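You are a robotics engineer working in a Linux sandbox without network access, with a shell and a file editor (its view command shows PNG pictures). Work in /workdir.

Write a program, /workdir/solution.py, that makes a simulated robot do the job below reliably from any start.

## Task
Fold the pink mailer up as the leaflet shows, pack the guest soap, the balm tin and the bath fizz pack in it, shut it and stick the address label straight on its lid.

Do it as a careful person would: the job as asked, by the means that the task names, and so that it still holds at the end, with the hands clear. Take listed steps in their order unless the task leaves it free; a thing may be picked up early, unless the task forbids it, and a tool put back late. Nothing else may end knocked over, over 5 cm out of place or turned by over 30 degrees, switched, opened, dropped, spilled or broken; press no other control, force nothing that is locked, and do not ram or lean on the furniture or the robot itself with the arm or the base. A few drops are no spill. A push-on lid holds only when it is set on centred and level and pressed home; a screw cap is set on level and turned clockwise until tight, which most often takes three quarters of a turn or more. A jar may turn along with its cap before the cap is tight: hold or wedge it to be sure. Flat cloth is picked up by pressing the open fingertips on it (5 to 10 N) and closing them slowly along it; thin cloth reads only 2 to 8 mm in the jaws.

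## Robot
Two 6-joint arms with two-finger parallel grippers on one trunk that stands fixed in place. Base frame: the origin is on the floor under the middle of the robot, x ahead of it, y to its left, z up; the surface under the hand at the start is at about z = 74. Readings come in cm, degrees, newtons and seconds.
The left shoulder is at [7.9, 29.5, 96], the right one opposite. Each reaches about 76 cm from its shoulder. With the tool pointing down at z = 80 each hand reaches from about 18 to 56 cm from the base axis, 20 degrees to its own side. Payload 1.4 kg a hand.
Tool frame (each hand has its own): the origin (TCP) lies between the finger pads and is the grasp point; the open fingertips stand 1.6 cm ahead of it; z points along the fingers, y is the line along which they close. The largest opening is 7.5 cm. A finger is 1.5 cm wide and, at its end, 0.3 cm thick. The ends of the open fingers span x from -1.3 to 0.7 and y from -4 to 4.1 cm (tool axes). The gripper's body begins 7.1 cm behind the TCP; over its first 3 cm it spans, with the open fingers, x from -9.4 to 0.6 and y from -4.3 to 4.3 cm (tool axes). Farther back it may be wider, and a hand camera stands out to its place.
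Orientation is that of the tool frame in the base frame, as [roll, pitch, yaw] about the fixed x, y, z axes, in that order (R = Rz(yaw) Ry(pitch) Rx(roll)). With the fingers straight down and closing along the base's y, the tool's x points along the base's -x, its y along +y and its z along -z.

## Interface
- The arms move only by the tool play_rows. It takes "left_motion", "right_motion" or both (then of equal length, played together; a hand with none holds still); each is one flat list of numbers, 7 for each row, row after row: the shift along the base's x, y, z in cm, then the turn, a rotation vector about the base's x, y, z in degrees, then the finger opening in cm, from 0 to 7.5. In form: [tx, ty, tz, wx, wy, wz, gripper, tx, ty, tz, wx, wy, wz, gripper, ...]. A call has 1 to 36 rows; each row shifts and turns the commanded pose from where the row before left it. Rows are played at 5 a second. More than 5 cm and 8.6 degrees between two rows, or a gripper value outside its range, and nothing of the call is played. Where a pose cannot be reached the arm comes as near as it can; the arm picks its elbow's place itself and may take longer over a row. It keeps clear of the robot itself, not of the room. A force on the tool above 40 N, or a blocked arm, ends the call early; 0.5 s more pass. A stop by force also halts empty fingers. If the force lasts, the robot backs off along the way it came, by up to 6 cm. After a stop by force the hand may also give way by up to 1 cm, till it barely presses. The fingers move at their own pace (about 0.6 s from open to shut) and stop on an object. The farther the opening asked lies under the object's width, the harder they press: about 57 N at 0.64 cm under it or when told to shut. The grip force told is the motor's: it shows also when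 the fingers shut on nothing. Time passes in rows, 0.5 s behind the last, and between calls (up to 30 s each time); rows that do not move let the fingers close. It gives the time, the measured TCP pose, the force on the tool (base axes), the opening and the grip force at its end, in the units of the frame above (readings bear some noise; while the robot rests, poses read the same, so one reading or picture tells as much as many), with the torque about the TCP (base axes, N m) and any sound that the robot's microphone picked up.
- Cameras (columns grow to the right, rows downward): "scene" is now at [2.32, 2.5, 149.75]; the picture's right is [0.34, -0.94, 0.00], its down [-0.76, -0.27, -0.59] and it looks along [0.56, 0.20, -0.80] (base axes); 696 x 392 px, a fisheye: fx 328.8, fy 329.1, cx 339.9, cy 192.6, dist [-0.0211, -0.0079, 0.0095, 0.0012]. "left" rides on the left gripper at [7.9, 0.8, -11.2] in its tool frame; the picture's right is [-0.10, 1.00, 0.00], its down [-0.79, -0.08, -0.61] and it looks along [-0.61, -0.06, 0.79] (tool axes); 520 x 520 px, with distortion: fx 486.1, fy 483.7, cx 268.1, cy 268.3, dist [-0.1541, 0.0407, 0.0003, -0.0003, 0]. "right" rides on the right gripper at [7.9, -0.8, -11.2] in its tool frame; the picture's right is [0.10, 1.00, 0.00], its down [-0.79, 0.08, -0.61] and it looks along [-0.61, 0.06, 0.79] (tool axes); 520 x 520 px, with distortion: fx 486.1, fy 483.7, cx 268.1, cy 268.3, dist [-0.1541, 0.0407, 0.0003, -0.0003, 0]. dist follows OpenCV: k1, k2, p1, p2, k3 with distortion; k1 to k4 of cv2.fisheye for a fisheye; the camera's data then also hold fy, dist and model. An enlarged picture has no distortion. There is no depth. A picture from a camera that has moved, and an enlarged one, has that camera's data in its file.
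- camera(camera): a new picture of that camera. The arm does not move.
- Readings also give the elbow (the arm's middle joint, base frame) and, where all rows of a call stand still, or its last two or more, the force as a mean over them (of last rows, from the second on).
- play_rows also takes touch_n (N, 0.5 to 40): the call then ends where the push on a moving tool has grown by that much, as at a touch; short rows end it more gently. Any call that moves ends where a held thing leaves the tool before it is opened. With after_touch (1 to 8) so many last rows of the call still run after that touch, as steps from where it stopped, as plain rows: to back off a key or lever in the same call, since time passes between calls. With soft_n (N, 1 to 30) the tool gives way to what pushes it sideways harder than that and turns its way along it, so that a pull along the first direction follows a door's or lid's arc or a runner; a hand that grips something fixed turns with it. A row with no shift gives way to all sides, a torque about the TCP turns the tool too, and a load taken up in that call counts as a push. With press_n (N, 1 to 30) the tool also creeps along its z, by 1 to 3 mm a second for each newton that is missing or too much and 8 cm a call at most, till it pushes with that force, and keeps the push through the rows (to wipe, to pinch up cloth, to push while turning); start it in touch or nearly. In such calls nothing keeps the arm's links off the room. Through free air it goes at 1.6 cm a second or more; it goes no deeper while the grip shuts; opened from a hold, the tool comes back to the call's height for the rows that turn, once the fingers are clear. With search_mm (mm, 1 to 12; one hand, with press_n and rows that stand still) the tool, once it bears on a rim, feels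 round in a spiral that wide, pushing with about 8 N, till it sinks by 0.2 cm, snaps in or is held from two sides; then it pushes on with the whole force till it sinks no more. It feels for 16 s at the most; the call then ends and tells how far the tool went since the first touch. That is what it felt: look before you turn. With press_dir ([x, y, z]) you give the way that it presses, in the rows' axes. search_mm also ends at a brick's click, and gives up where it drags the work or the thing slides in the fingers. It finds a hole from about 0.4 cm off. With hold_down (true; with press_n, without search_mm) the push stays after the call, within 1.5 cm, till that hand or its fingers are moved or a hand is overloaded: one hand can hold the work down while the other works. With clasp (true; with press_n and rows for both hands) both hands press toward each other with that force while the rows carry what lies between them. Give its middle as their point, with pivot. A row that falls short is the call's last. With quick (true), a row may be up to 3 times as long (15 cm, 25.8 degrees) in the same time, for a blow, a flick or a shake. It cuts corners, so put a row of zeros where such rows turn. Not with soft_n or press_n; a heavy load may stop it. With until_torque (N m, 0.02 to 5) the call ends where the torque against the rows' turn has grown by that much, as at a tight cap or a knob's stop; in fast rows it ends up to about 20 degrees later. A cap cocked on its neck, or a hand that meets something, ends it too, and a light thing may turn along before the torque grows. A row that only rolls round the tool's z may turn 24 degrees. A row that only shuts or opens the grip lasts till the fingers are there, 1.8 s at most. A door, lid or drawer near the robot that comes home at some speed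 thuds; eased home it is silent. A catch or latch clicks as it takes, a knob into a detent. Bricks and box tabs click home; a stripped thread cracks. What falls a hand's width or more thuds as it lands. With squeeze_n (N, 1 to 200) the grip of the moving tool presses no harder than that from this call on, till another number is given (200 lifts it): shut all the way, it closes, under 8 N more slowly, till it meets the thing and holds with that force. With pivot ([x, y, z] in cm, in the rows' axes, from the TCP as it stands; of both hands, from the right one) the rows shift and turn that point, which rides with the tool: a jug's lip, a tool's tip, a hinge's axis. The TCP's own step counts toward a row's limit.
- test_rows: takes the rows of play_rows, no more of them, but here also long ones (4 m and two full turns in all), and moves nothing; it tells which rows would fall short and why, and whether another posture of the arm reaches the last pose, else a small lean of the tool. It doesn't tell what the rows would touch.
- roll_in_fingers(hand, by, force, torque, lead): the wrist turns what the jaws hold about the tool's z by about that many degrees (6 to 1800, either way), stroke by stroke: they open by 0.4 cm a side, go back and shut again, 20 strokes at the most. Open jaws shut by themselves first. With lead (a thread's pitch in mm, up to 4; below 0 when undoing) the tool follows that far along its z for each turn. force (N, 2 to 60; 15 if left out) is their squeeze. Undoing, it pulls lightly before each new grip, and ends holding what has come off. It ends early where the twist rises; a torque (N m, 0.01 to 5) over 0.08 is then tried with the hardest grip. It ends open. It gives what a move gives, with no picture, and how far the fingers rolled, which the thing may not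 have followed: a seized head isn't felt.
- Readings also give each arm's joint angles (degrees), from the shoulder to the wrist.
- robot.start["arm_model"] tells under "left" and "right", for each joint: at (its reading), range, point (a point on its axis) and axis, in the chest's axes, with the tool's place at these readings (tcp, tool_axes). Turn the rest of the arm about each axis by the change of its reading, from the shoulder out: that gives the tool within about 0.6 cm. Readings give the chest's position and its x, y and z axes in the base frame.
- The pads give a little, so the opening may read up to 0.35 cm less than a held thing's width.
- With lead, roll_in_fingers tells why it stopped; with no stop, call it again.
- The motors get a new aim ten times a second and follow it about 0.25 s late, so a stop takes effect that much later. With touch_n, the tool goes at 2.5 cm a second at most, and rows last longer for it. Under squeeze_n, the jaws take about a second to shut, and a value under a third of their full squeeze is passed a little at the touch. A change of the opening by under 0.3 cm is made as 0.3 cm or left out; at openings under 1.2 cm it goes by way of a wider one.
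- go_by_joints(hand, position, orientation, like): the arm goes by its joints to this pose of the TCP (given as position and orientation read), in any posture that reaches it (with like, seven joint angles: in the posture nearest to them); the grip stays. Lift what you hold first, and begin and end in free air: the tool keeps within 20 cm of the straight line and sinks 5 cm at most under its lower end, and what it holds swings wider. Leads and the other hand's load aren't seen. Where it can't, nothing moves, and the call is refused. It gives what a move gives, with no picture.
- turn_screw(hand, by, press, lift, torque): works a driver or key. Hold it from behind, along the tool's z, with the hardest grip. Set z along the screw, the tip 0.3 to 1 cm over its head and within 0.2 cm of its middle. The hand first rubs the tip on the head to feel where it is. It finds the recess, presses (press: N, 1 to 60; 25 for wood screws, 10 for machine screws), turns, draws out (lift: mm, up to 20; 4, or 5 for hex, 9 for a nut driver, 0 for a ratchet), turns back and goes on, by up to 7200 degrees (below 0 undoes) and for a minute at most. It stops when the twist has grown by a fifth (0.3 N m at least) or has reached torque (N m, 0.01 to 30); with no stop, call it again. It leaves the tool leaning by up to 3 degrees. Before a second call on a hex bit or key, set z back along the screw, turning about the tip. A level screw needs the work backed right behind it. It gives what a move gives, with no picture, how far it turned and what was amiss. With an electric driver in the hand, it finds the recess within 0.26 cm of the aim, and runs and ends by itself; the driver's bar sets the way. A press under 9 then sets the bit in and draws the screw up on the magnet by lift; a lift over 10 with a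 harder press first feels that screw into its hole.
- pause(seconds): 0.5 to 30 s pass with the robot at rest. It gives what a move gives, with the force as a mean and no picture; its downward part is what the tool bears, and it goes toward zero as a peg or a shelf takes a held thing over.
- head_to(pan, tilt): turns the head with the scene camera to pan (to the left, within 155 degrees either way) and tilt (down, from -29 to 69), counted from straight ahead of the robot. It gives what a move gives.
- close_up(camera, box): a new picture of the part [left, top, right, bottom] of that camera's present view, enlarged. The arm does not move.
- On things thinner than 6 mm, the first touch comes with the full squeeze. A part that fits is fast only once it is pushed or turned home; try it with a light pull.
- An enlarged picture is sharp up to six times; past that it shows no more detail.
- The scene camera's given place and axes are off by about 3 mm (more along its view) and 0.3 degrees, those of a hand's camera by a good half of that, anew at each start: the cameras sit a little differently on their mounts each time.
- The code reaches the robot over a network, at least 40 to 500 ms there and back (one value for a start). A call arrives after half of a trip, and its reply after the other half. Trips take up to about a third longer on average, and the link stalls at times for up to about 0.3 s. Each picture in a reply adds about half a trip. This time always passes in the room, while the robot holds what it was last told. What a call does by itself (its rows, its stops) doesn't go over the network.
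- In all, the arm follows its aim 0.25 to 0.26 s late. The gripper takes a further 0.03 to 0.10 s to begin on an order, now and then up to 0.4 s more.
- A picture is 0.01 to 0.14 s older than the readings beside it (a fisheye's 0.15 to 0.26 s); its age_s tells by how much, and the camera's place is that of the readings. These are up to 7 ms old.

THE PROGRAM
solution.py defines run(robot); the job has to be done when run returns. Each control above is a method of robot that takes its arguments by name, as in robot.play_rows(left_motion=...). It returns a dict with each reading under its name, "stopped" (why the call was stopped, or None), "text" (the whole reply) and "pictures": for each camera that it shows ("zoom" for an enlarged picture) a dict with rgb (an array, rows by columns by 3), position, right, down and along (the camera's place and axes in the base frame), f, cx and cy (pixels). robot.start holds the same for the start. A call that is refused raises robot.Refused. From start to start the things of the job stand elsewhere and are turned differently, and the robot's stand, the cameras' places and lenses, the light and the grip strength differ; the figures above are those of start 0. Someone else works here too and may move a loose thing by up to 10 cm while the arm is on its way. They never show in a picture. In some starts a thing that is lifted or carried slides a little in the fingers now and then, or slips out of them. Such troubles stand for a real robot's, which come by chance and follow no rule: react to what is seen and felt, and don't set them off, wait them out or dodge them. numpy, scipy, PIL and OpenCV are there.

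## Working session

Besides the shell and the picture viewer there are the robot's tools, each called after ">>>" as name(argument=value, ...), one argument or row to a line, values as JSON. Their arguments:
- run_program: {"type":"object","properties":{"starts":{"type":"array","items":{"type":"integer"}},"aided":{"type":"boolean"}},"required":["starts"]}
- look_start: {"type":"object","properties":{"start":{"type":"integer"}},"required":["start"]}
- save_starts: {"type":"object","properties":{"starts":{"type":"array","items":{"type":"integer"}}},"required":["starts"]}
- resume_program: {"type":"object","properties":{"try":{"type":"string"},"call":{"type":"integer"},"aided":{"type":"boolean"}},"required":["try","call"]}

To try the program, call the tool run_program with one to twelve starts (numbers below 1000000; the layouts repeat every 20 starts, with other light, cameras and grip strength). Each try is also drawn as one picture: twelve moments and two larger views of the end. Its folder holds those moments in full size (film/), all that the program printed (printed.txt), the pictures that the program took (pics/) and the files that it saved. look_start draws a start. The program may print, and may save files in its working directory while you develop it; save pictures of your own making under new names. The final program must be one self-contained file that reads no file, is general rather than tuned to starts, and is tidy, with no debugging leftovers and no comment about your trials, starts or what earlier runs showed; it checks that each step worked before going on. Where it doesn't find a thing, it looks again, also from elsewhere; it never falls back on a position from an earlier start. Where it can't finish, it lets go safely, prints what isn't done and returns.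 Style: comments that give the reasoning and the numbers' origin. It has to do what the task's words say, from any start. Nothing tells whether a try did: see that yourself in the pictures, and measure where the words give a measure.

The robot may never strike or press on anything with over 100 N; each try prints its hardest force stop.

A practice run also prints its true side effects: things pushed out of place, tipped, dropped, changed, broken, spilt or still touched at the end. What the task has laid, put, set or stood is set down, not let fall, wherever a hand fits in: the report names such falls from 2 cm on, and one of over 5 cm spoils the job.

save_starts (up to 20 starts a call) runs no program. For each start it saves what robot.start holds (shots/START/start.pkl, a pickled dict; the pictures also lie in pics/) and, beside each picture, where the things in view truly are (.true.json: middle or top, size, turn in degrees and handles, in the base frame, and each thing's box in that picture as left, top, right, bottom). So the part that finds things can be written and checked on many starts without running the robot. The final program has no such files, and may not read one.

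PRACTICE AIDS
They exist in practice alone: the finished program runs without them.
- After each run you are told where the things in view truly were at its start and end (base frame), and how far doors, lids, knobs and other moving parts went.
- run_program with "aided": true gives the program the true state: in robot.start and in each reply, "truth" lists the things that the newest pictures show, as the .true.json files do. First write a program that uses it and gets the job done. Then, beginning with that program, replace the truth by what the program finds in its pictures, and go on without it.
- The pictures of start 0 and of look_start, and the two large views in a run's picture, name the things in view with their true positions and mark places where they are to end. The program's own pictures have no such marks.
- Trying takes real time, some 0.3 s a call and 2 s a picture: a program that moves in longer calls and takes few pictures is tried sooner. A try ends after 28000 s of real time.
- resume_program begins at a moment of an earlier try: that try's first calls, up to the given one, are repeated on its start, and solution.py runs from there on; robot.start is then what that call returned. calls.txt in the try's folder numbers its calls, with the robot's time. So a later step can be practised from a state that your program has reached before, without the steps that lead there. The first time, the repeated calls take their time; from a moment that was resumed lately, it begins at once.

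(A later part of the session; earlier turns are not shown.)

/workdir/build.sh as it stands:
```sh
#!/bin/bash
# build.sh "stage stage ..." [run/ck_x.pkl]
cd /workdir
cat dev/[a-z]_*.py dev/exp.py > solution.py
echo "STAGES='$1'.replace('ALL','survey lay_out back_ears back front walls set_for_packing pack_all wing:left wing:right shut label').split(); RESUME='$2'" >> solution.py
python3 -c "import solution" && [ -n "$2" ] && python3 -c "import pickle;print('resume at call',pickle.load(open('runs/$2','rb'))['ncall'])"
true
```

```bash
cd /workdir; cat dev/e_job.py
```

```text
PAD = np.array([-0.5, 0, 0.3])
CREASE = 1.35
BERTHS = {"guest soap": (2.9, -2.2, 0.9, 42), "bath fizz pack": (0.3, 3.6, 0.7, 34), "balm tin": (-2.0, -2.2, 0, 28)}
LID_TOP = 5.4


def cosd(deg):
    return np.cos(np.radians(deg))


def sind(deg):
    return np.sin(np.radians(deg))


def jaws(camera, lean=0, roll=0):
    """Tool axes: from fingers straight down with the camera toward that heading, the hand leans to the camera's side
    (the pads keep their planes) and rolls to the left of it (one fingertip rises over the other)."""
    return rot(Z, camera) @ rot(X, -roll) @ rot(Y, lean) @ np.diag([1., -1, -1])


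def fingertip(R, toward, width):
    """The lowest corner of the fingertip that lies toward a direction, on its pad."""
    return np.array([-np.clip(4 * R[2, 0], -0.6, 0.6), np.sign(R[:, 1] @ toward) * width / 2, 1.6])


def raised(T, by):
    return pose(p=by * Z) @ T


class Steps(Watch):
    def at(self, p, R, point=TIP):
        return self.box @ tool(p, R, point)

    def land(self, hand, T, width, push):
        """Set the fingertips down at T. The last 6 mm are made by the push alone, so that it comes out right wherever they touch."""
        rise = jacobian(hand, ik(hand, T)[0], TIP + push.force[3:])[2]
        hover = Push(0.006 / (rise @ np.radians(rise / STIFFNESS)) * Z, TIP + push.force[3:])
        self.approach(hand, (raised(T, 7), width))
        self.go(hand, BRISK, (raised(T, 0.7), hover), SLOW, T, width, Push(), push)

    def hold(self, hand, u, v, R, force=20, width=OPEN):
        point = fingertip(R, X, 0)
        self.land(hand, self.at((u, v, CARD), R, point), width, Push(-force * Z, point))

    def grasp(self, hand, what, thinnest, thickest, **how):
        self.go(hand, 0, rest=3, **how)
        if not thinnest <= self.arm[hand].width <= thickest:
            raise Failed(f"the {what} is not in the fingers")

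    def let_go(self, hand, *path):
        """Take the push off where the hand really is, so that it does not flick the card, and leave."""
        now = self.arm[hand].now
        self.go(hand, (raised(now, 0.3), Push()), BRISK, raised(now, 2), *path)

    def follow(self, hand, path, stride=1.5, limit=5.0):
        """Push along a path of (pose, opening, push). The wrist yields by about 1 cm for each newton, so the hand goes
        by strides from where it has really got to, and adds force while it lags. Gives the index that it has reached."""
        arm = self.arm[hand]
        spots = np.array([apply(T, push.point) for T, _, push in path])
        run = np.r_[0, np.cumsum(np.linalg.norm(np.diff(spots, axis=0), axis=1))]
        reached, aimed, extra, last = 0, 0, 0.0, len(path) - 1
        for _ in range(5 + int(1.6 * run[-1] / stride)):
            T, width, push = path[aimed]
            along = unit(push.force[:3])
            self.go(hand, (T, width, Push(push.force[:3] + extra * along, push.point)), speed=8, rest=0)
            tip = apply(arm.now, push.point)
            reached = np.linalg.norm(spots - tip, axis=1).argmin()
            lag = (spots[aimed] - tip) @ along
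            if aimed == last and (lag < 0.4 or extra > 2):
                return last
            extra = np.clip(extra + lag, -0.8 * np.linalg.norm(push.force[:3]), limit)
            aimed = max(aimed, min(last, np.searchsorted(run, run[reached] + stride)))
        return reached

    def drag(self, goal, spots, heading):
        """Both hands press on the flat blank and slide it toward goal. It clings to the table as much as to the fingertips,
        so it follows only 60% of their way; after 8 cm they would leave their panels."""
        starts = apply(self.box, [(*spot, CARD) for spot in spots])
        whole = np.linalg.norm(apply(goal @ inv(self.box), starts) - starts, axis=1).max()
        goal, paths = blend(self.box, goal, 1 / np.ceil(whole / 8)), {}
        for hand, start, end in zip(HANDS, starts, apply(goal @ inv(self.box), starts)):
            R, way = jaws(SIDE[hand] * heading, np.interp(start[0], (25, 55), (15, 40))), (end - start) / 0.6
            point = fingertip(R, X, 0)
            self.land(hand, tool(start - 0.2 * way, R, point), 2, Push(-7 * Z, point))
            paths[hand] = [Pace(max(2, np.linalg.norm(way) / 2)), Push(3.3 * unit(way) - 7 * Z, point), tool(start + 0.8 * way, R, point)]
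        self.move(paths, rest=2)
        self.box = goal
        self.move({hand: [(raised(arm.now, 0.3), Push()), BRISK, raised(arm.now, 7)] for hand, arm in self.arm.items()}, rest=0)
        self.park(*HANDS)
        self.look()

    def flick(self, hand, spot, out, R, turns):
        """Crease a flat flap: a fingertip on the table is drawn against the cut edge and takes it up by friction.
        turns gives the angles to reach; its last panel bears the spot."""
        point, panel = fingertip(R, out, 4.2), list(turns)[-1]

        def step(share):
            F = panel_poses({name: share * angle for name, angle in turns.items()})[panel]
            return self.at(apply(F, (*spot, -CARD / 2) - 0.2 * out), R, point), Push((self.box @ F)[:3, :3] @ (share * Z - 5 * out), point)

        T, push = step(0)
        wide = fingertip(R, out, 6.6)
        self.land(hand, self.at((*spot, 0) + out, R, wide), 6.6, Push(-4.5 * Z, wide))
        self.go(hand, (T, 4.2, Push(push.force[:3] - 4.5 * Z, point)), 4.2, rest=0)
        self.go(hand, Pace(4), push, *map(step, np.linspace(0.12, 1, 8)), rest=2)
        self.go(hand, STEADY, (raised(step(0.85)[0], 1.5), Push()), rest=0)

    def sweep(self, hand, hinge, out, span, attitude, end):
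        """Fold a raised flap right over: the outer finger's pad raises it by its edge, then the fingertip presses it down.
        attitude gives the tool's axes and the opening for each angle of the flap."""
        def spoke(angle):
            return out * cosd(angle) + Z * sind(angle)

        def step(angle):
            R, width = attitude(angle)
            point, length, slope = fingertip(R, out, width), 5.35, 90 - np.degrees(np.arcsin(abs(R[2, 1])))
            overlap, square = np.interp(angle, (20, 45, 90), (1.3, 2.2, 1.6)), max(angle, min(80, slope + 10))
            tip = length * spoke(angle) - overlap * spoke(max(angle, slope)) + CARD * angle / 180 * Z
            lever = np.interp(angle, (slope - 10, slope + 10), (length, length - overlap)) * cosd(square - angle)
            return self.at(hinge + tip, R, point), width, Push(self.box[:3, :3] @ spoke(square + 90) * CREASE * span / lever, point)

        path = [step(angle) for angle in np.arange(22, end + 1, 2.0)]
        self.follow(hand, path)
        self.let_go(hand, raised(path[-1][0], 8))

    def fold_back_ear(self, hand):
        s, other, ear = SIDE[hand], OTHER[hand], hand + " back ear"
        R = jaws(180, 4, -8 * s)
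        point = fingertip(R, s * Y, 2.6)
        self.hold(other, 2.8, -7 * s, jaws(-90 * s, 36), 20, 0)
        if self.angles[ear] < 20:
            self.flick(hand, (8, s * 13.8), s * Y, R, {ear: 70})
        self.go(hand, TRAVEL, (self.at((8, s * 14.7, 7.3), R, point), 2.6), STEADY, self.at((8, s * 14.7, 0.8), R, point), rest=0)
        self.sweep(hand, (8.0, s * 8.48, 0), s * Y, 4.85, lambda angle: (R, 2.6), 170)
        self.angles[ear] = 92
        self.let_go(other, self.at((1.5, -9 * s, 9), jaws(-100 * s, 25)))
        self.park(*HANDS)
        self.look(ear)

    def stroke(self, hand, place, stay=False):
        """The hand takes its upright back ear and turns the back wall up with it, as far as the hand can lean."""
        start, wall, ear, arm = self.box, self.angles["back"], hand + " back ear", self.arm[hand]

        def ear_pose(box, angle):
            return box @ panel_poses({"back": angle, ear: 90})[ear]

        def grasp(lean):
            return self.at(apply(ear_pose(np.eye(4), wall), (min(8.7, 7.4 + wall / 25), 12.4 * SIDE[hand], 0)), jaws(180, lean), PAD)

        def carried(angle, height, share=1):
            short = pose(p=21 * min(0, cosd(36) - cosd(angle)) * X) @ place
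            return raised(ear_pose(blend(start, short, min(1, share)), angle) @ grip, height)

        lean = max(-12, wall - 48) if stay else -12
        while ik(hand, grasp(lean))[1] < 5 and lean < 15:
            lean += 2
        self.approach(hand, (raised(grasp(lean + 12), 4.5), 3.5))
        self.go(hand, STEADY, raised(grasp(lean + 8), 2), grasp(lean), rest=2)
        self.grasp(hand, ear, 0.1, 0.6)
        grip = inv(ear_pose(start, wall)) @ arm.now
        top = min(wall + 50 - lean, 86)
        self.go(hand, STEADY, *(carried(angle, 1.0, (angle - wall) / 40) for angle in np.linspace(wall + 5, top, 6)))
        if stay:
            self.box, self.angles["back"] = place, 87
            self.go(hand, STEADY, raised(ear_pose(place, 90) @ grip, 0.5), (ear_pose(place, 93) @ grip, Push(-12 * Z, PAD)), (ear_pose(place, 87) @ grip, Push(-8 * Z, PAD)))
        else:
            self.angles["back"] = rest = 0.54 * top - 9
            self.go(hand, STEADY, *(carried(angle, 0.5) for angle in np.linspace(top, rest, 4)))
            self.box = arm.goal @ inv(ear_pose(pose(p=0.5 * Z), rest) @ grip)
            self.go(hand, 3.5, raised(arm.goal, 3))
        self.look("back")

    def fold_front(self, hand):
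        s, other = SIDE[hand], OTHER[hand]
        leaning, hinge = jaws(-120 * s, 40, 15 * s), np.array([-5.65, 3.7 * s, 0])

        def attitude(angle):
            lean, roll, width = (np.interp(angle, (55, 135), ends) for ends in ((14, 34), (29, 22), (5, 2)))
            return jaws(87 * s, lean, roll * s), width

        def on_lid(change):
            lid = panel_poses({"back": self.angles["back"] + change})["lid"]
            return self.at(apply(lid, (14.5, -2 * s, CARD / 2)), leaning, fingertip(leaning, X, 0))

        def under(u, z):
            R, width = attitude(0)
            return self.at((u, hinge[1], z), R, fingertip(R, -X, width)), width

        self.approach(other, (raised(on_lid(20), 5), 0))
        self.go(other, BRISK, on_lid(10), SLOW, on_lid(-13))
        self.go(hand, TRAVEL, self.at((-11, 15 * s, 9), jaws(90 * s, 25, 8 * s)), under(-11.5, 6), STEADY, under(-11.5, 3), under(-9.4, 0.8))
        self.go(other, SLOW, on_lid(5), rest=0)
        self.hold(other, 2.2, -0.3 * s, leaning, 24, 0)
        self.sweep(hand, hinge, -X, 17.2, attitude, 176)
        self.angles.update({"front": 90, "left front ear": -36, "right front ear": -36})
        self.park(hand)
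        self.let_go(other, raised(self.arm[other].now, 9))
        self.park(other)
        self.look("front", "left front ear", "right front ear", "back")

    def fold_front_ear(self, hand):
        s, other = SIDE[hand], OTHER[hand]
        hinge, first, last = np.array([-5.65, s * 8.48, 1.8]), pose(jaws(115 * s, 20, -8 * s)), pose(jaws(100 * s, 45, -6 * s))

        def step(angle):
            spoke, across = np.array([sind(angle), s * cosd(angle), 0]), np.array([cosd(angle), -s * sind(angle), 0])
            R = blend(first, last, np.clip(angle / 160, 0, 1))[:3, :3]
            return self.at(hinge + 3.4 * spoke - 0.7 * across, R), 0, Push(self.box[:3, :3] @ across * CREASE * 4.85 / 3.4)

        self.hold(other, -4.4, -4.3 * s, jaws(-100 * s, 30, -2 * s), 18, 0)
        start = self.angles[hand + " front ear"] - 25
        self.go(hand, TRAVEL, (raised(step(start)[0], 6), 0), STEADY, *(step(angle)[0] for angle in np.linspace(start, 40, 6)), rest=0)
        self.follow(hand, [step(angle) for angle in np.arange(40, 180, 3.0)], stride=2.5)
        self.angles[hand + " front ear"] = 92
        self.go(hand, (step(170)[0], Push()), *(step(angle)[0] for angle in (140, 110, 70)), BRISK, raised(step(70)[0], 7))
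        self.let_go(other, raised(self.arm[other].now, 9))
        self.park(*HANDS)
        self.look(hand + " front ear")

    def stand_front(self, hand):
        s = SIDE[hand]
        R = jaws(150 * s, 25)
        self.go(hand, TRAVEL, (self.at((-9, 6 * s, 10), R), 0), BRISK, self.at((-9.3, 6 * s, 4.2), R), STEADY,
                (self.at((-6.2, 6 * s, 4.2), R), Push(3 * self.box[:3, 0])), 0, (self.at((-8, 6 * s, 4.5), R), Push()), BRISK, self.at((-8, 10 * s, 10), R))
        self.angles["front"] = 85

    def hold_wall(self, hand, u=0, z=2.8, lean=38):
        T = self.at((float(u), SIDE[hand] * 8.48, float(z)), jaws(180, float(lean)), PAD)
        self.approach(hand, (raised(T, 6), 3.4))
        self.go(hand, BRISK, T)
        self.grasp(hand, "side wall", 0.5, 1.3)
        self.go(hand, Push(-12 * Z, PAD))
        self.look()

    def leave(self, hand):
        arm, width = self.arm[hand], np.clip(self.arm[hand].width + 1, 4, OPEN)
        self.go(hand, (arm.now, Push()), width, width, BRISK, raised(arm.now, 6), squeeze_n=200)

    def roll_side(self, hand):
        s, other = SIDE[hand], OTHER[hand]
        arm, holder, clicks = self.arm[hand], self.arm[other], self.clicks
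        held, before = holder.goal, holder.now

        def step(out, z, roll, width, inward=0, up=0):
            R = jaws(180, 35, -s * roll)
            point = fingertip(R, -s * Y, width)
            return self.at((-0.3, s * out, z), R, point), width, Push(self.box[:3, :3] @ (0, -s * inward, up), point)

        if self.angles[hand + " outer"] < 25:
            self.go(hand, TRAVEL, step(21.5, 8, 15, 0), BRISK, step(22, 2.5, 25, 0))
            self.go(other, self.box @ about((0, -9 * s, 0), X, 8 * s) @ inv(self.box) @ held)
            self.go(hand, step(20.5, 1.7, 28, 0), step(18.3, 1.7, 28, 0))
            self.move({other: [held], hand: [step(18, 1.7, 28, 0, 1.5, 0.5)]})
            self.box = pose(p=(holder.now - before)[:3, 3] * (1, 1, 0)) @ self.box
            marks = [(17.6, 1.9, 28, 0, 1, 1.2), (15.5, 4.2, 28, 0, 1.3, 1.1), (12.5, 6.8, 25, 2, 1.4, 0.4), (9.6, 7.8, 22, 4, 2.5, -0.3), (7.2, 8, 20, 5, 3, -1.5),
                     (5.4, 7.2, 18, 5.2, 2.2, -2.6)]
        else:
            self.go(hand, TRAVEL, step(13, 12, 25, 5), BRISK, step(12, 5.8, 35, 5))
            marks = [(11, 5.8, 35, 5, 1, 0), (7.3, 6.4, 30, 5, 2, 0), (5, 6.2, 22, 5, 2.5, -1)]
        marks = np.array(marks + [(4.7, 5.7, 15, 5, 1.2, -3.4), (4.7, 4, 12, 4.5, 0.3, -4.5), (5.4, 2.4, 7, 3.7, 0, -6), (6.2, 1.5, 1, 2.9, -0.5, -6)])
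        self.follow(hand, [step(*(a + t * (b - a))) for a, b in zip(marks, marks[1:]) for t in np.linspace(0.125, 1, 8)], stride=2.5, limit=2)
        self.go(hand, step(7, 2, 0, 2), SLOW, step(8.5, 2, 0, 0), rest=6, squeeze_n=10)
        self.go(hand, SLOW, step(8.5, 1.5, 0, 0, 0, -10), step(8.5, 0.6, 0, 0, 0, -22), rest=4)
        self.go(hand, (arm.now, Push()), 2.5, 2.5, BRISK, raised(arm.now, 7), squeeze_n=200)
        if self.clicks < clicks + 2:
            R = jaws(180, 35)
            point = fingertip(R, X, 0)
            ridge = self.at((0, apply(inv(self.box) @ arm.now, TIP)[1], 5.55), R, point)
            self.go(hand, raised(ridge, 1.5), 0, 0, SLOW, ridge, Push(-5 * Z, point), Push(-12 * Z, point))
            self.let_go(hand)
        self.angles.update(zip((hand + " outer", hand + " top", hand + " inner"), (90, 84, 95) if self.clicks > clicks else (49, 51, 61)))
        self.park(hand)
        self.look()

    def shift(self, hand, place):
        """The hand that holds a wall sets the box elsewhere."""
        arm = self.arm[hand]
        if apart(self.box, place) > 1.5:
            T = place @ inv(self.box) @ arm.goal
            self.go(hand, (raised(arm.goal, 0.5), Push()), BRISK, raised(T, 0.5), STEADY, T, Push(-12 * Z, PAD))
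            self.box = place
            self.look()

    def gift_grip(self, name, place, turn=0, roll=0, lean=0):
        _, _, ahead, usual = BERTHS[name]
        R = jaws(180, usual + lean, roll)
        return place @ pose(rot(Z, turn)) @ tool((-ahead, 0, 0.55 + 3 * sind(abs(roll))), R, fingertip(R, X, 0))

    def take_gift(self, name, attitude):
        arm, width = self.arm["left"], GIFTS[name][1]
        T = self.gift_grip(name, self.places[name], *attitude)
        self.go("left", TRAVEL, (raised(T, 7), OPEN), BRISK, raised(T, 3.5), rest=2)
        gift = self.confirm("left", name, self.places[name])
        T = self.gift_grip(name, gift, *attitude)
        self.things.pop(name)
        self.go("left", STEADY, raised(T, 2.7), rest=2)
        drift = T[:3, 1] * ((arm.now - arm.goal)[:3, 3] @ T[:3, 1])
        self.go("left", SLOW, pose(p=-0.7 * drift) @ T, rest=2)
        if arm.now[2, 3] > T[2, 3] + 0.7:
            raise Failed(f"a finger came down on the {name}")
        self.grasp("left", name, width - 0.6, width + 0.4, squeeze_n=12)
        self.in_hand = inv(arm.now) @ gift
        self.in_hand[1, 3] = (inv(T) @ gift)[1, 3]
        arm.carried = [apply(self.in_hand, BODIES[name])]
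        self.go("left", STEADY, raised(T, 2), BRISK, raised(T, 4), rest=0)

    def lay_gift(self, name):
        arm, width = self.arm["left"], GIFTS[name][1] + 0.5

        def berth():
            return self.box @ pose(p=(*BERTHS[name][:2], CARD))

        for _ in range(3):
            self.go("left", CARRY, raised(self.gift_grip(name, berth()), 7))
            if self.look() < 1:
                break
        if arm.width < 1:
            raise Failed(f"the {name} has slipped out of the fingers")
        foot = apply(inv(arm.now), self.confirm("left", name, arm.now @ self.in_hand)[:3, 3])
        T = tool(berth()[:3, 3], self.gift_grip(name, berth())[:3, :3], foot)
        self.go("left", STEADY, raised(T, 6), raised(T, 1), SLOW, (T, Push(-Z)), rest=2)
        arm.carried, self.places[name] = (), berth()
        self.go("left", (arm.now, Push()), width, width, STEADY, raised(arm.now, 3), BRISK, raised(arm.now, 8), squeeze_n=200)

    def double_over(self, hand, flap, spot, out, upright, force, reach, bends, end):
        """Fold a flap of the upright lid toward it. A push would bend the lid instead, so the crease is begun by
        a twist; then one fingertip takes the flap on round while the other finger comes behind the lid."""
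        axis, force = np.cross(out, -X), self.box[:3, :3] @ force

        def step(finger, angle, turn, width, share=0, radius=reach, bend=0):
            point = fingertip(upright, finger, width)
            tip = apply(panel_poses(self.angles)["lid"], spot) - bend * X + radius * rot(axis, angle) @ out
            return self.at(tip, rot(axis, turn) @ upright, point), width, Push(share * force, point)

        def poke(angle):
            turn, width, share, bend = (np.interp(angle, (60, 80, 100, 120, 160), marks) for marks in
                                        ((6, 0, 0, 0, 0), (2.1, 2, 1.6, 0.7, -0.9), (0.1, 0.3, 0.6, 1, 1), bends))
            return step(-X, angle, turn, reach + width, share, bend=bend)

        start = self.angles[flap]
        if start < 45:
            self.go(hand, TRAVEL, step(X, start - 12, 24, 4, 0, 7.5), STEADY, step(X, start - 35, 10 + start, 4, 0, 3.4), step(X, start, 10 + start, 0, 0, 2.8), 0, 0,
                    *(step(X, angle, angle, 0, 1.2 * out[2], 2.8) for angle in np.linspace(start + 15, 78, 4)), step(X, 80, 78, 3, 0.8, 3), 3, rest=0)
            self.follow(hand, [step(X, angle, 78, 3, 1, 3) for angle in range(90, 111, 4)], limit=2.5)
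            self.go(hand, *[3] * 12, step(X, 70, 70, 3, 0, 3), step(X, 50, 60, 3, 0, 7), BRISK, step(-X, 40, 20, 6, 0, 7))
            self.angles[flap] = 60
            self.look(flap)
        else:
            self.go(hand, TRAVEL, step(-X, 40, 20, 6, 0, 7), rest=0)
        self.go(hand, step(-X, 48, 12, 6))
        self.follow(hand, [poke(angle) for angle in range(65, end, 3)], stride=1.5, limit=2)
        self.angles[flap] = end
        return step

    def fold_wing(self, hand):
        s, wing = SIDE[hand], hand + " wing"
        step = self.double_over(hand, wing, (17.2, s * 7.7, 0), s * Y, jaws(s * 90, 58), (0.5, -3.1 * s, 0), 2.9, (0, 0.4, 0.4, -0.2, 0), 143)
        self.go(hand, SLOW, step(-X, 147, 0, 2.83, 0, 4.9), rest=20)
        self.go(hand, step(-X, 125, 0, OPEN, 0, 7.3), OPEN, BRISK, step(-X, 55, 0, OPEN, 0, 7.3))
        self.angles[wing] = 86
        self.look(wing)

    def fold_tuck(self):
        self.double_over("left", "tuck", (21.96, 0, 0), Z, jaws(90, 48), (1.3, 0, -4), 3.6, (0.1, 0.9, 0.5, -0.5, -0.5), 127)
        self.look("tuck")

    def close(self):
        upright = jaws(90, 48)

        def step(lid, lean, width, force):
            R = rot(-Y, lean) @ upright
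            point = fingertip(upright, X, width)
            return self.at(apply(panel_poses({"back": 90, "lid": lid})["lid"], (19.96, 0, -CARD / 2)), R, point), width, Push(-force * Z, point)

        self.go("left", SLOW, step(2, 0, 2.9, 1.5), STEADY, *(step(lid, lid, 2.9, 1.8 + lid / 70) for lid in range(10, 61, 10)),
                SLOW, step(66, 61, 3.1, 2.6), step(71, 58, 3.4, 2.6))
        self.angles.update(lid=90, tuck=89)
        self.go("left", SLOW, step(73, 42, 4.2, 2.6), step(75, 22, 4.6, 3), step(90, 15, 4.6, 4), step(90, 15, 4.6, 12), rest=5)
        self.let_go("left", raised(self.arm["left"].now, 12))
        self.park("left")
        self.look("lid", "tuck")

    def label_grip(self, label, side, turn, pitch):
        return label @ tool((-3, 0, 0), rot(Y, pitch) @ rot(Z, turn) @ np.c_[side * Y, side * Z, X])

    def take_label(self, attitude):
        def held(u, z):
            return self.label_grip(label @ pose(p=(u, 0, z)), *attitude)

        label = self.places[LABEL]
        self.go("right", TRAVEL, (held(-5, 2), 3.4), rest=2)
        label = self.confirm("right", LABEL, label)
        self.go("right", STEADY, held(-2, 0), SLOW, held(0, 0), rest=2)
        self.go("right", (held(0, 0.3), 1.2), 0, 0, 0, SLOW, held(0, 2), held(0.7, 4), held(0.7, 7), BRISK, held(0, 11))

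    def stick_label(self, attitude):
        spot, arm, R = self.box @ pose(p=(0, -1.8, LID_TOP)), self.arm["right"], jaws(100, 45)
        point = fingertip(R, X, 0)

        def held(rise, z=0):
            return self.label_grip(spot @ pose(p=(7.5 - 7.5 * cosd(rise), 0, 7.5 * sind(rise) + z)), *attitude)

        def press(u):
            self.land("left", spot @ tool((u, 0, 0), R, point), 2, Push(-7 * Z, point))

        pitch = attitude[-1]
        self.go("right", CARRY, held(pitch, 6), STEADY, held(pitch, 1.5))
        self.look()
        self.go("right", SLOW, *map(held, np.linspace(pitch, 5, 4)))
        press(2.5)
        self.go("right", SLOW, (held(5, 0.3), 1.4), 1.4, pose(p=-3.7 * spot[:3, 0]) @ held(5, 0.3), rest=0)
        self.go("right", BRISK, raised(arm.goal, 3), rest=0)
        self.park("right")
        self.let_go("left")
        press(-2.2)
        self.let_go("left", raised(self.arm["left"].now, 8))
        self.park("left")
        self.look()
```

```bash
cd /workdir; cat dev/f_plan.py dev/z_dev.py dev/exp.py dry.py
```

```text
def near_hand(place):
    return "left" if place[1, 3] > -1 else "right"


class Job(Steps):
    def best(self, options, trial):
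        """The option, of (cost, option) pairs, with which a trial has reach and room at the least cost."""
        least, chosen = np.inf, None
        for cost, option in sorted(options, key=lambda pair: pair[0]):
            if cost >= least:
                break
            rehearsal = Rehearsal(self, least - cost)
            try:
                trial(rehearsal, option)
                least, chosen = cost + rehearsal.trouble, option
                shown = rehearsal.lacks  #dev
                if not cost and least > .5: print('   nominal', {k: round(float(v), 1) for k, v in shown.items() if v > 0})  #dev
            except NoRoom:
                pass
        if chosen is None:
            raise Failed("there is no way to reach it")
        if least > .4: print('   best', round(least, 1), (*chosen[0][:2, 3].tolist(), round(yaw_of(chosen[0])), chosen[1]) if np.shape(chosen[0]) == (4, 4) else chosen, {k: round(float(v), 1) for k, v in shown.items() if v > 0})  #dev
        return chosen

    def site(self, x, y, work, hands=(None,)):
        """The place nearest to (x, y), and the hand, that suit work(job, place, hand)."""
        def trial(job, option):
            job.park(*HANDS)
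            work(job, *option)

        shifts = [(dx, dy, turn) for dx in range(-8, 7, 2) for dy in range(-12, 13, 2) for turn in (0, -10, 10)]
        return self.best([(np.linalg.norm((dx, dy / 1.5, turn / 2)) / 4, (level(x + dx, y + dy, self.table, turn), hand))
                          for dx, dy, turn in shifts for hand in hands], trial)

    def until(self, done, what, step, *arguments, tries=4):
        for _ in range(tries):
            if done():
                return
            try:
                step(*arguments)
            except Failed as why:
                print(f"{what}: {why}")
                self.back_off()
        if not done():
            raise Failed("could not " + what)

    def back_off(self):
        for hand, arm in self.arm.items():
            if apply(arm.now, TIP)[2] < self.table + 20:
                self.leave(hand)
            self.park(hand)
        self.look(*PANELS)

    def folded(self, panel, least):
        return lambda: self.angles[panel] > least

    def lay_out(self):
        def work(job, place, hand):
            job.box = place
            job.back_ears()
            job.stroke(near_hand(place), place)

        def slide():
            spots = {(0, 14.5): 0, (3, 9): 0.5, (-3, 9): 0.5, (15, 6): 1}
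            options = [(spots[a] + spots[b] + abs(heading - 115) / 60, ((a, (b[0], -b[1])), heading)) for a in spots for b in spots for heading in (70, 95, 115, 140)]
            self.drag(place, *self.best(options, lambda job, option: job.drag(place, *option)))

        place, _ = self.site(32, 0, work)
        self.until(lambda: apart(self.box, place) < 1.8, "lay the mailer out", slide, tries=7)

    def back_ears(self):
        for hand in HANDS:
            self.until(self.folded(hand + " back ear", 78), f"fold the {hand} back ear", self.fold_back_ear, hand)

    def back(self):
        def work(job, place, hand):
            job.box, job.angles["back"] = place, 36
            job.front(hand)
            job.stroke(near_hand(place), pose(p=4 * X) @ place, stay=True)

        place, self.front_hand = self.site(38, 0, work, ("right", "left"))
        hand = near_hand(place)
        self.until(self.folded("back", 33), "raise the back wall", self.stroke, hand, place, tries=6)
        if hand == self.front_hand:
            self.park(hand)

    def front(self, hand=None):
        self.until(self.folded("front", 65), "raise the front wall", self.fold_front, hand or self.front_hand)
        for hand in ("right", "left"):
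            self.until(self.folded(hand + " front ear", 75), f"fold the {hand} front ear", self.fold_front_ear, hand)

    def walls(self):
        self.sides(*self.site(41, 0, Job.sides, HANDS))

    def sides(self, place, hand):
        other = self.holder = OTHER[hand]
        self.stroke(hand, place, stay=True)
        self.stand_front(other)
        self.until(self.folded(other + " outer", 85), f"roll the {other} wall", self.roll_side, other)
        self.hold_wall(other)
        self.leave(hand)
        self.until(self.folded(hand + " outer", 85), f"roll the {hand} wall", self.roll_side, hand)

    def set_for_packing(self):
        def work(job, place, hand):
            job.box = place
            for name, size in GIFTS.items():
                job.go("left", size[1], job.gift_grip(name, place @ pose(p=(*BERTHS[name][:2], CARD))))

        self.park(OTHER[self.holder])
        self.shift(self.holder, self.site(42, -4, work)[0])
        self.leave(self.holder)
        self.park(*HANDS)
        self.look()

    def pack(self, name):
        self.find(name)
        if self.packed(name):
            return
        turns = range(0, 360, 30 if name == "balm tin" else 180)
        gift = self.places[name]
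        options = [(abs(roll) / 8 + abs(lean) / 8 + abs(ik("left", self.gift_grip(name, gift, turn))[0][5]) / 200, (turn, roll, lean))
                   for turn in turns for roll in range(-18, 19, 3) for lean in (0, -8, 8, -16)]
        self.take_gift(name, self.best(options, lambda job, attitude: job.take_gift(name, attitude)))
        self.lay_gift(name)
        self.park("left")
        self.look()
        self.find(name)

    def packed(self, name):
        return within(self.box, self.places[name], 4.5, 6)

    def pack_all(self):
        for name in GIFTS:
            self.until(lambda: self.packed(name), f"pack the {name}", self.pack, name, tries=5)
            self.things.pop(name, None)

    def wing(self, hand):
        holder, grip = OTHER[hand], (-1.5, 4.4, 44)

        def work(job, place, _):
            job.box = place
            job.hold_wall(holder, *grip)
            job.fold_wing(hand)
            if hand == "right":
                job.park(*HANDS)
                job.shut()
            else:
                job.park("right")
                job.hold_wall("left", *grip)

        self.hold_wall(holder, *grip)
        self.shift(holder, self.site(44, -3, work)[0])
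        self.until(self.folded(hand + " wing", 79), f"fold the {hand} wing", self.fold_wing, hand)
        self.leave(holder)
        self.park(*HANDS)
        self.look()

    def shut(self):
        self.fold_tuck()
        self.close()

    def label(self):
        self.find(LABEL)
        options = [(abs(turn - 20 * side) / 60 + abs(first - 33) / 12 + abs(second - 33) / 12, (side, turn, first, second))
                   for side in (1, -1) for turn in side * np.arange(-90, 31, 10) for first in (25, 33, 41, 49, 57) for second in (33, 41, 49)]
        side, turn, first, second = self.best(options, lambda job, o: (job.take_label(o[:3]), job.stick_label(o[:2] + o[3:])))
        self.take_label((side, turn, first))
        self.stick_label((side, turn, second))


class NoRoom(Exception):
    pass


class Rehearsal(Job):
    """Goes through steps in thought, and sums how many cm of room they lack. It gives up beyond a bound."""

    def __init__(self, job, bound):
        self.__dict__.update(job.__dict__, arm={hand: copy.copy(arm) for hand, arm in job.arm.items()}, angles=dict(job.angles), things=dict(job.things))
        self.bound, self.lacks, self.trouble = bound, {}, 0

    def lack(self, what, amount):
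        self.lacks[what] = max(self.lacks.get(what, 0), amount)
        self.trouble = sum(self.lacks.values())
        if self.trouble >= self.bound:
            raise NoRoom

    def rooted(self, body):
        """What rests on the table is continued far down, so that an overlap of flat things is measured sideways."""
        return np.r_[body, body[body[:, 2] < self.table + 1] - 30 * Z]

    def move(self, paths, **options):
        self.clicks += 1
        card = list(panel_bodies(self.box, self.angles).values())
        things, mailer, trunk = Fences(map(self.rooted, self.things.values())), Fences(card), Fences([TRUNK])
        for name, gap in zip(self.things, things.gaps(map(self.rooted, card)).min(0)):
            self.lack(name.split()[0], 1 - gap)
        for hand, path in paths.items():
            arm = self.arm[hand]
            for item in path:
                for goal in item if isinstance(item, tuple) else [item]:
                    if isinstance(goal, Push):
                        arm.push = goal.force
                    elif np.isscalar(goal):
                        arm.grip = arm.width = goal
                    elif not isinstance(goal, Pace):
                        arm.q, margin = ik(hand, goal)
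                        self.lack("reach", np.inf if margin < 1 else (5 - margin) / 2)
                parts = arm_parts(hand, arm.q, arm.grip)
                self.lack("trunk", 2 * (1.8 - trunk.gaps(arm_parts(hand, arm.q + arm.yielding(arm.q, arm.push), arm.grip)).min()))
                self.lack("mailer", -mailer.gaps(parts[7:]).min())
                self.lack("table", self.table + 0.7 - min(part[:, 2].min() for part in parts[6:]))
                for name, gap in zip(self.things, things.gaps(parts[2:]).min(0)):
                    self.lack(name.split()[0], 1 - gap)
            arm.q_read = arm.q - arm.error(arm.q)

    def look(self, *loose):
        return 0

    def confirm(self, hand, name, expected):
        return expected

    def grasp(self, hand, what, thinnest, thickest, **how):
        self.arm[hand].grip = self.arm[hand].width = thinnest


import pickle, os, time, json, copy
np.set_printoptions(precision=2, suppress=True, linewidth=220)
_print = print
def print(*a):
    with open('log.txt', 'a') as f: _print(*a, file=f)
SHORT = {'front wall': 'F', 'back wall': 'B', 'lid': 'Lid', 'left outer wall': 'Lo', 'left wall top': 'Lt', 'left inner wall': 'Li', 'right outer wall': 'Ro', 'right wall top': 'Rt', 'right inner wall': 'Ri',
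         'left front ear': 'LFe', 'left back ear': 'LBe', 'right front ear': 'RFe', 'right back ear': 'RBe', 'left lid wing': 'Lw', 'right lid wing': 'Rw'}
KNOWN = ('stops so far', 'time', 'left_', 'right_', 'chest', 'head', 'right joints', 'left joints', 'taken')
STUFF=[np.array([(x,y,z) for x,y in((27,-30),(38,-25),(62,-25),(62,-55),(27,-55)) for z in(74,81.5)]), block((28,66),(23,52),(74,77.2))]
gaps=lambda a,b: Fences(b).gaps(a)
def pname(n): return n[12:].replace(' wall', '').replace('lid wing', 'wing').replace(' flap', '')
class Dev(Job):
    ncall = 0; truth = {}; verbose = False; t = 0
    def call(self, name, **kw):
        r = Job.call(self, name, **kw)
        self.last = {k: v for k, v in r.items() if 'gripper' in k} or getattr(self, 'last', {}); self.ncall += 1; self.t = r.get('time', self.t)
        if r.get('truth'): self.truth = self.truth | {t['name']: t | {'at': self.ncall} for t in r['truth']}
        extra = [l for l in r['text'].split('\n') if not l.startswith(KNOWN) and 'of its own' not in l]
        if extra: print('   !!', self.ncall, extra)
        if name in ('close_up', 'camera'):
            with open('truths.jsonl', 'a') as f: f.write(json.dumps([self.ncall, sorted(os.listdir('pics'))[-1], r.get('truth')]) + '\n')
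        if name == 'play_rows':
            with open('arms.pkl', 'ab') as f: pickle.dump((self.ncall, {h: dict(a.__dict__) for h, a in self.arm.items()}, getattr(self, 'box', None)), f)
            moved = [h for h in HANDS if h + '_motion' in kw]
            if self.verbose == 'own': self.call('camera', camera=moved[0])
            if self.verbose == 'other': self.call('camera', camera=OTHER[moved[0]])
            if self.verbose == 'zoom': self.zoom(apply(self.arm[moved[0]].now, TIP), 12)
            if self.verbose: self.show(moved)
        return r
    worst = {}
    def dev_check(self, hands):
        P = {h: arm_parts(h, a.q, a.grip) for h, a in self.arm.items()}
        def note(k, g):
            if g.min() < self.worst.get(k, (99,))[0]: self.worst[k] = (round(float(g.min()), 1), [int(i) for i in np.unravel_index(g.argmin(), g.shape)], self.ncall + 1)
        note('hands', gaps(P['left'], P['right']))
        C = {h: arm_parts(h, ik(h, hands[h][1] if h in hands else a.sent)[0], a.grip) for h, a in self.arm.items()}
        note('cmd hands', gaps(C['left'], C['right']))
        for h in hands:
            q = self.arm[h].q
            note('cmd trunk', gaps(C[h], [TRUNK])[:, 0])
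            note('trunk', gaps(P[h], [TRUNK])[:, 0]); note('table', np.array([p[:, 2].min() - 74 + 9 * (k < 4) for k, p in enumerate(P[h])]))
            if self.box is not None: note('card', gaps(P[h], list(panel_bodies(self.box, self.angles).values())) + 9 * (np.arange(len(P[h])) < 2)[:, None])
            note('stuff', gaps(P[h], list(self.things.values()) or [TRUNK]))
            note('joint', np.minimum(q - LOW, HIGH - q))
    def show(self, hands=(), tag=''):
        s = f'{self.ncall} {tag}'
        for h in hands:
            a = self.arm[h]; Bi = inv(self.box)
            P = TIP + a.push[3:]; p = apply(Bi @ a.now, P)
            s += f' {h[0]}{p.round(1)} e{(p - apply(Bi @ a.goal, P)).round(1)} r{(self.box[:3, :3].T @ between(a.goal, a.now)[3:]).round().astype(int)} f{(self.box[:3, :3].T @ a.load()).round(1)} w{a.width:.1f}/{self.last[h + "_gripper_force"]:.0f}'
        m = self.truth.get('pink mailer'); b = ''
        if m: b += f" box{apply(inv(self.box), m['centre']).round(1)} {m['yaw'] + 90 - yaw_of(self.box):.0f}/{m['tilt']}"
        b += ' ' + ' '.join(f"{SHORT.get(n[12:], n[12:])}{'=' if t.get('at') == self.ncall else '~'}{t['now']:.0f}" for n, t in sorted(self.truth.items()) if abs(t.get('now', 0)) > 2.5)
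        t = self.truth.get('address label')
        if t and t['at'] == self.ncall and t['centre'][2] != 81.5: b += f" label{t['centre']} {t['yaw'] + 90}/{t['tilt']} {t['foot_top_z']}"
        for n in GIFTS:
            t = self.truth.get(n); p = t and apply(inv(self.true_box()), t['centre'])
            if t and t['at'] == self.ncall and (abs(p[1]) < 9 or p[2] > 3) and not self.angles['left wing'] > 9: b += f" {n.split()[1]}{p.round(1)}/{t['tilt']}"
        if tag or b != getattr(self, 'shown', ''): s += b
        self.shown = b
        print(' '.join(s.split()))
    def true_box(self):
        m = self.truth['pink mailer']; return level(*m['centre'][:2], self.table, m['yaw'] + 90)
    def look(self, *loose):
        far = Job.look(self, *loose)
        if 'pink mailer' in self.truth:
            e = between(self.true_box(), self.box)[[0, 1, 5]]; self.e0 = getattr(self, 'e0', e)
            bad = [f"{k}:{t['now']:.0f}>{self.angles[k]:.0f}" for n, t in self.truth.items() if (k := pname(n)) in PANELS and t['at'] == self.ncall and abs(t['now'] - self.angles[k]) > (5 if k in loose else 14)]
            if bad or np.linalg.norm((e - self.e0) / (1, 1, 4)) > .55: print('   SEE', self.ncall, (e - self.e0).round(1), *bad)
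            self.show(tag='@ ' + sorted(os.listdir('pics'))[-1][:3])
        else: print(self.ncall, '@', sorted(os.listdir('pics'))[-1][:3], f'box{self.box[:2, 3].round(1)} {yaw_of(self.box):.0f}', *(f"{''.join(w[0] for w in k.title().split())}={self.angles[k]:.0f}" for k in PANELS if self.angles[k]))
        return far
    def confirm(self, hand, name, expected):
        T = Job.confirm(self, hand, name, expected); print('   confirm', self.ncall, name.split()[1], between(expected, T)[[0, 1, 2, 5]].round(1)); return T
    def snap(self, tag='', radius=19):
        self.zoom(apply(self.box, (2, 0, 4)), radius); self.show(tag='@' + tag + ' ' + sorted(os.listdir('pics'))[-1][:3])
    def save(self, tag):
        pickle.dump({k: v for k, v in self.__dict__.items() if k not in ('robot', 'arm', 'scene')} | {'_arm': {h: a.__dict__ for h, a in self.arm.items()}, '_scene': self.scene.__dict__}, open(f'ck_{tag}.pkl', 'wb'))
        print(f'== {tag} done: call {self.ncall} t {self.t}'); self.worst.clear()
    def load(self, f):
        d = pickle.load(open(f, 'rb'))
        for h, a in d.pop('_arm').items(): self.arm[h].__dict__.update(a); self.arm[h].push = np.r_[self.arm[h].push, 0, 0, 0][:6]
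        self.scene = View.__new__(View); self.scene.__dict__.update(d.pop('_scene'))
        self.__dict__.update(d)

def run(robot):
    j = Dev(robot)
    if RESUME: j.load('/workdir/runs/' + RESUME)
    try:
        for st in STAGES:
            name, *args = st.split(':')
            globals()[name](j, *args) if name.startswith('x_') else getattr(j, name)(*args)
            j.save(st.replace(':', '_'))
    except Exception:
        import traceback; print(*traceback.format_exc().splitlines()[-4::3])
        j.snap('fail')
    robot.head_to(pan=150, tilt=0)

VS = {}
def V(value, lo, hi):
    import sys; f = sys._getframe(1)
    return VS.setdefault((f.f_code.co_name, f.f_lineno, f.f_lasti), [value, lo, hi])[0]
def x_v(j,how=True): j.verbose=how
def x_q(j): j.verbose=False
def x_peek(j,hand='right',u=3,v=8,z=3,head=80,tilt=30,dist=28):
    R=aim(float(head),float(tilt),0)
    j.go(hand,TRAVEL,tool(apply(j.box,(float(u),float(v),float(z))),R,np.array([7.9,0,-11.2])+float(dist)*np.array([-.61,0,.79])),rest=2)
    j.call('camera',camera=hand)
def x_cam(j,hand): j.call('camera',camera=hand)
def x_top(j,hand='right',f=6):
    R=jaws(180,35); s=SIDE[hand]; p=fingertip(R,X,0)
    T=j.at((0,s*8.7,5.55),R,p)
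    j.go(hand,BRISK,raised(j.arm[hand].goal,6.5),0,0,raised(T,.6))
    for f in (3,6,10,15): j.go(hand,SLOW,(T,Push(-f*Z,p)),rest=2)
    j.let_go(hand)
def x_park(j): j.park(*HANDS); j.look()
def x_set(j,x,y,yaw=0): j.box=level(float(x),float(y),74,float(yaw))
def x_g(j,k,v): globals()[k]=float(v)
def x_label(j):
    j.park(*HANDS); j.overview(-40,50); j.zoom((50.7,-42.9,81),9); t=j.truth['address label']; print(t); print([(n,t) for n,t in j.truth.items() if 'pink' not in n and n not in GIFTS and n!='address label'])
    c=np.array(t['centre'])
    for p,R in (((43,-36,86),jaws(90,50)),((44,-44,86),jaws(190,55))):
        j.go('right',TRAVEL,tool(p,R),rest=2); j.call('camera',camera='right')
def x_wait(j,n=5,dt=2):
    for _ in range(int(n)): j.call('pause',seconds=float(dt)); j.snap('wait',14)
"""dry.py "stages" [x y yaw ...] : reach and clearances without the simulator"""
import sys,glob
src=''.join(open(f).read() for f in sorted(glob.glob('/workdir/dev/[a-z]_*.py'))+['/workdir/dev/exp.py'])
exec(src)
print=_print
class R0: start=pickle.load(open('/workdir/shots/5/start.pkl','rb'))
class Dry(Dev):
    dry=True
    def call(self,name,**kw):
        self.ncall+=1; self.clicks+=1
        if name=='play_rows': self.t+=.7+len(kw.get('left_motion',kw.get('right_motion')))/35
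        for a in self.arm.values(): a.q_read=a.q; a.width=6.7 if a.grip==0 and a.push[2]<-10 else a.grip
        return {'stopped':None,'text':''}
    def snap(self,*a,**k): pass
    def look(self,*a,**k): return 0
    def find(self,name): return self.places[name]
    def confirm(self,hand,name,expected): return expected
    def grasp(self,hand,what,a,b,**k): self.go(hand,a)
    def survey(self):
        for name in BODIES:
            t=self.truth[name]; self.note(name,level(*t['centre'][:2],81.5 if name==LABEL else 74.8,t['yaw']+90*('soap' in name or name==LABEL)))
        a,b=(self.places[n][:3,3] for n in ('guest soap','bath fizz pack'))
        self.things['board']=apply(level(*(a+b)[:2]/2,74,np.degrees(np.arctan2(*(a-b)[1::-1]))),BOARD)
        if os.path.exists(f:=f'/workdir/shots/{self.start%20}/survey.pkl'): d=pickle.load(open(f,'rb')); self.things,self.places=d['things'],d['places']
    def zoom(self,*a): pass
    def overview(self,*a): pass
    def show(self,*a,**k): pass
def truth_of(s):
    out={}
    for f in glob.glob(f'/workdir/shots/{s}/pics/*.true.json'):
        d=json.load(open(f)); out|={t['name']:t for t in (d if isinstance(d,list) else d.get('things',d))}
    out.setdefault('address label',{'centre':[38,-46,81.5],'yaw':-80}); return out
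ALL="survey lay_out back_ears back front walls set_for_packing pack_all wing:left wing:right shut label"
def dry(stages,start,quiet=False):
    j=Dry(R0); j.park(*HANDS); j.truth=truth_of(start); j.box=j.true_box(); j.start=start; stages=stages.replace('ALL',ALL)
    if CK: j.load('/workdir/runs/'+CK)
    j.worst.clear(); out=[]
    for st in stages.split():
        name,*args=st.split(':')
        try: globals()[name](j,*args) if name.startswith('x_') else getattr(j,name)(*args)
        except Failed as e: out.append(f'{st} FAILED {e}'); break
        out.append(f'{st} t={j.t:.0f} '+' '.join(f'{k}={v[0]}{v[1]}@{v[2]}' for k,v in j.worst.items() if v[0]<{'joint':10,'cmd hands':2,'hands':2.5,'table':2,'card':1,'stuff':2}.get(k,4.5))); j.worst.clear()
    print(start,'\n   '.join(out[-1:] if quiet else out))
CK=None
if __name__=='__main__':
    if sys.argv[-1].endswith('.pkl'): CK=sys.argv.pop()
    for k in sys.argv[2:] or [11]: dry(sys.argv[1],int(k),len(sys.argv)>3)
```

```bash
cd /workdir; ./build.sh "calibrate x_v ALL"; tail -1 solution.py; cat ed.py
```

```text
STAGES='calibrate x_v ALL'.replace('ALL','survey lay_out back_ears back front walls set_for_packing pack_all wing:left wing:right shut label').split(); RESUME=''
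class F:
    def __init__(s,p): s.p=p if '/' in p or p.endswith('.py') else __import__('glob').glob(f'/workdir/dev/{p}*.py')[0]; s.s=open(s.p).read()
    def cut(s,a,b,new):
        i=s.s.index(a); k=s.s.index(b,i+1) if b else len(s.s); s.s=s.s[:i]+new+s.s[k:]; return s.save()
    def sub(s,a,b):
        assert a in s.s, a; s.s=s.s.replace(a,b); return s.save()
    def save(s): open(s.p,'w').write(s.s); return s
```

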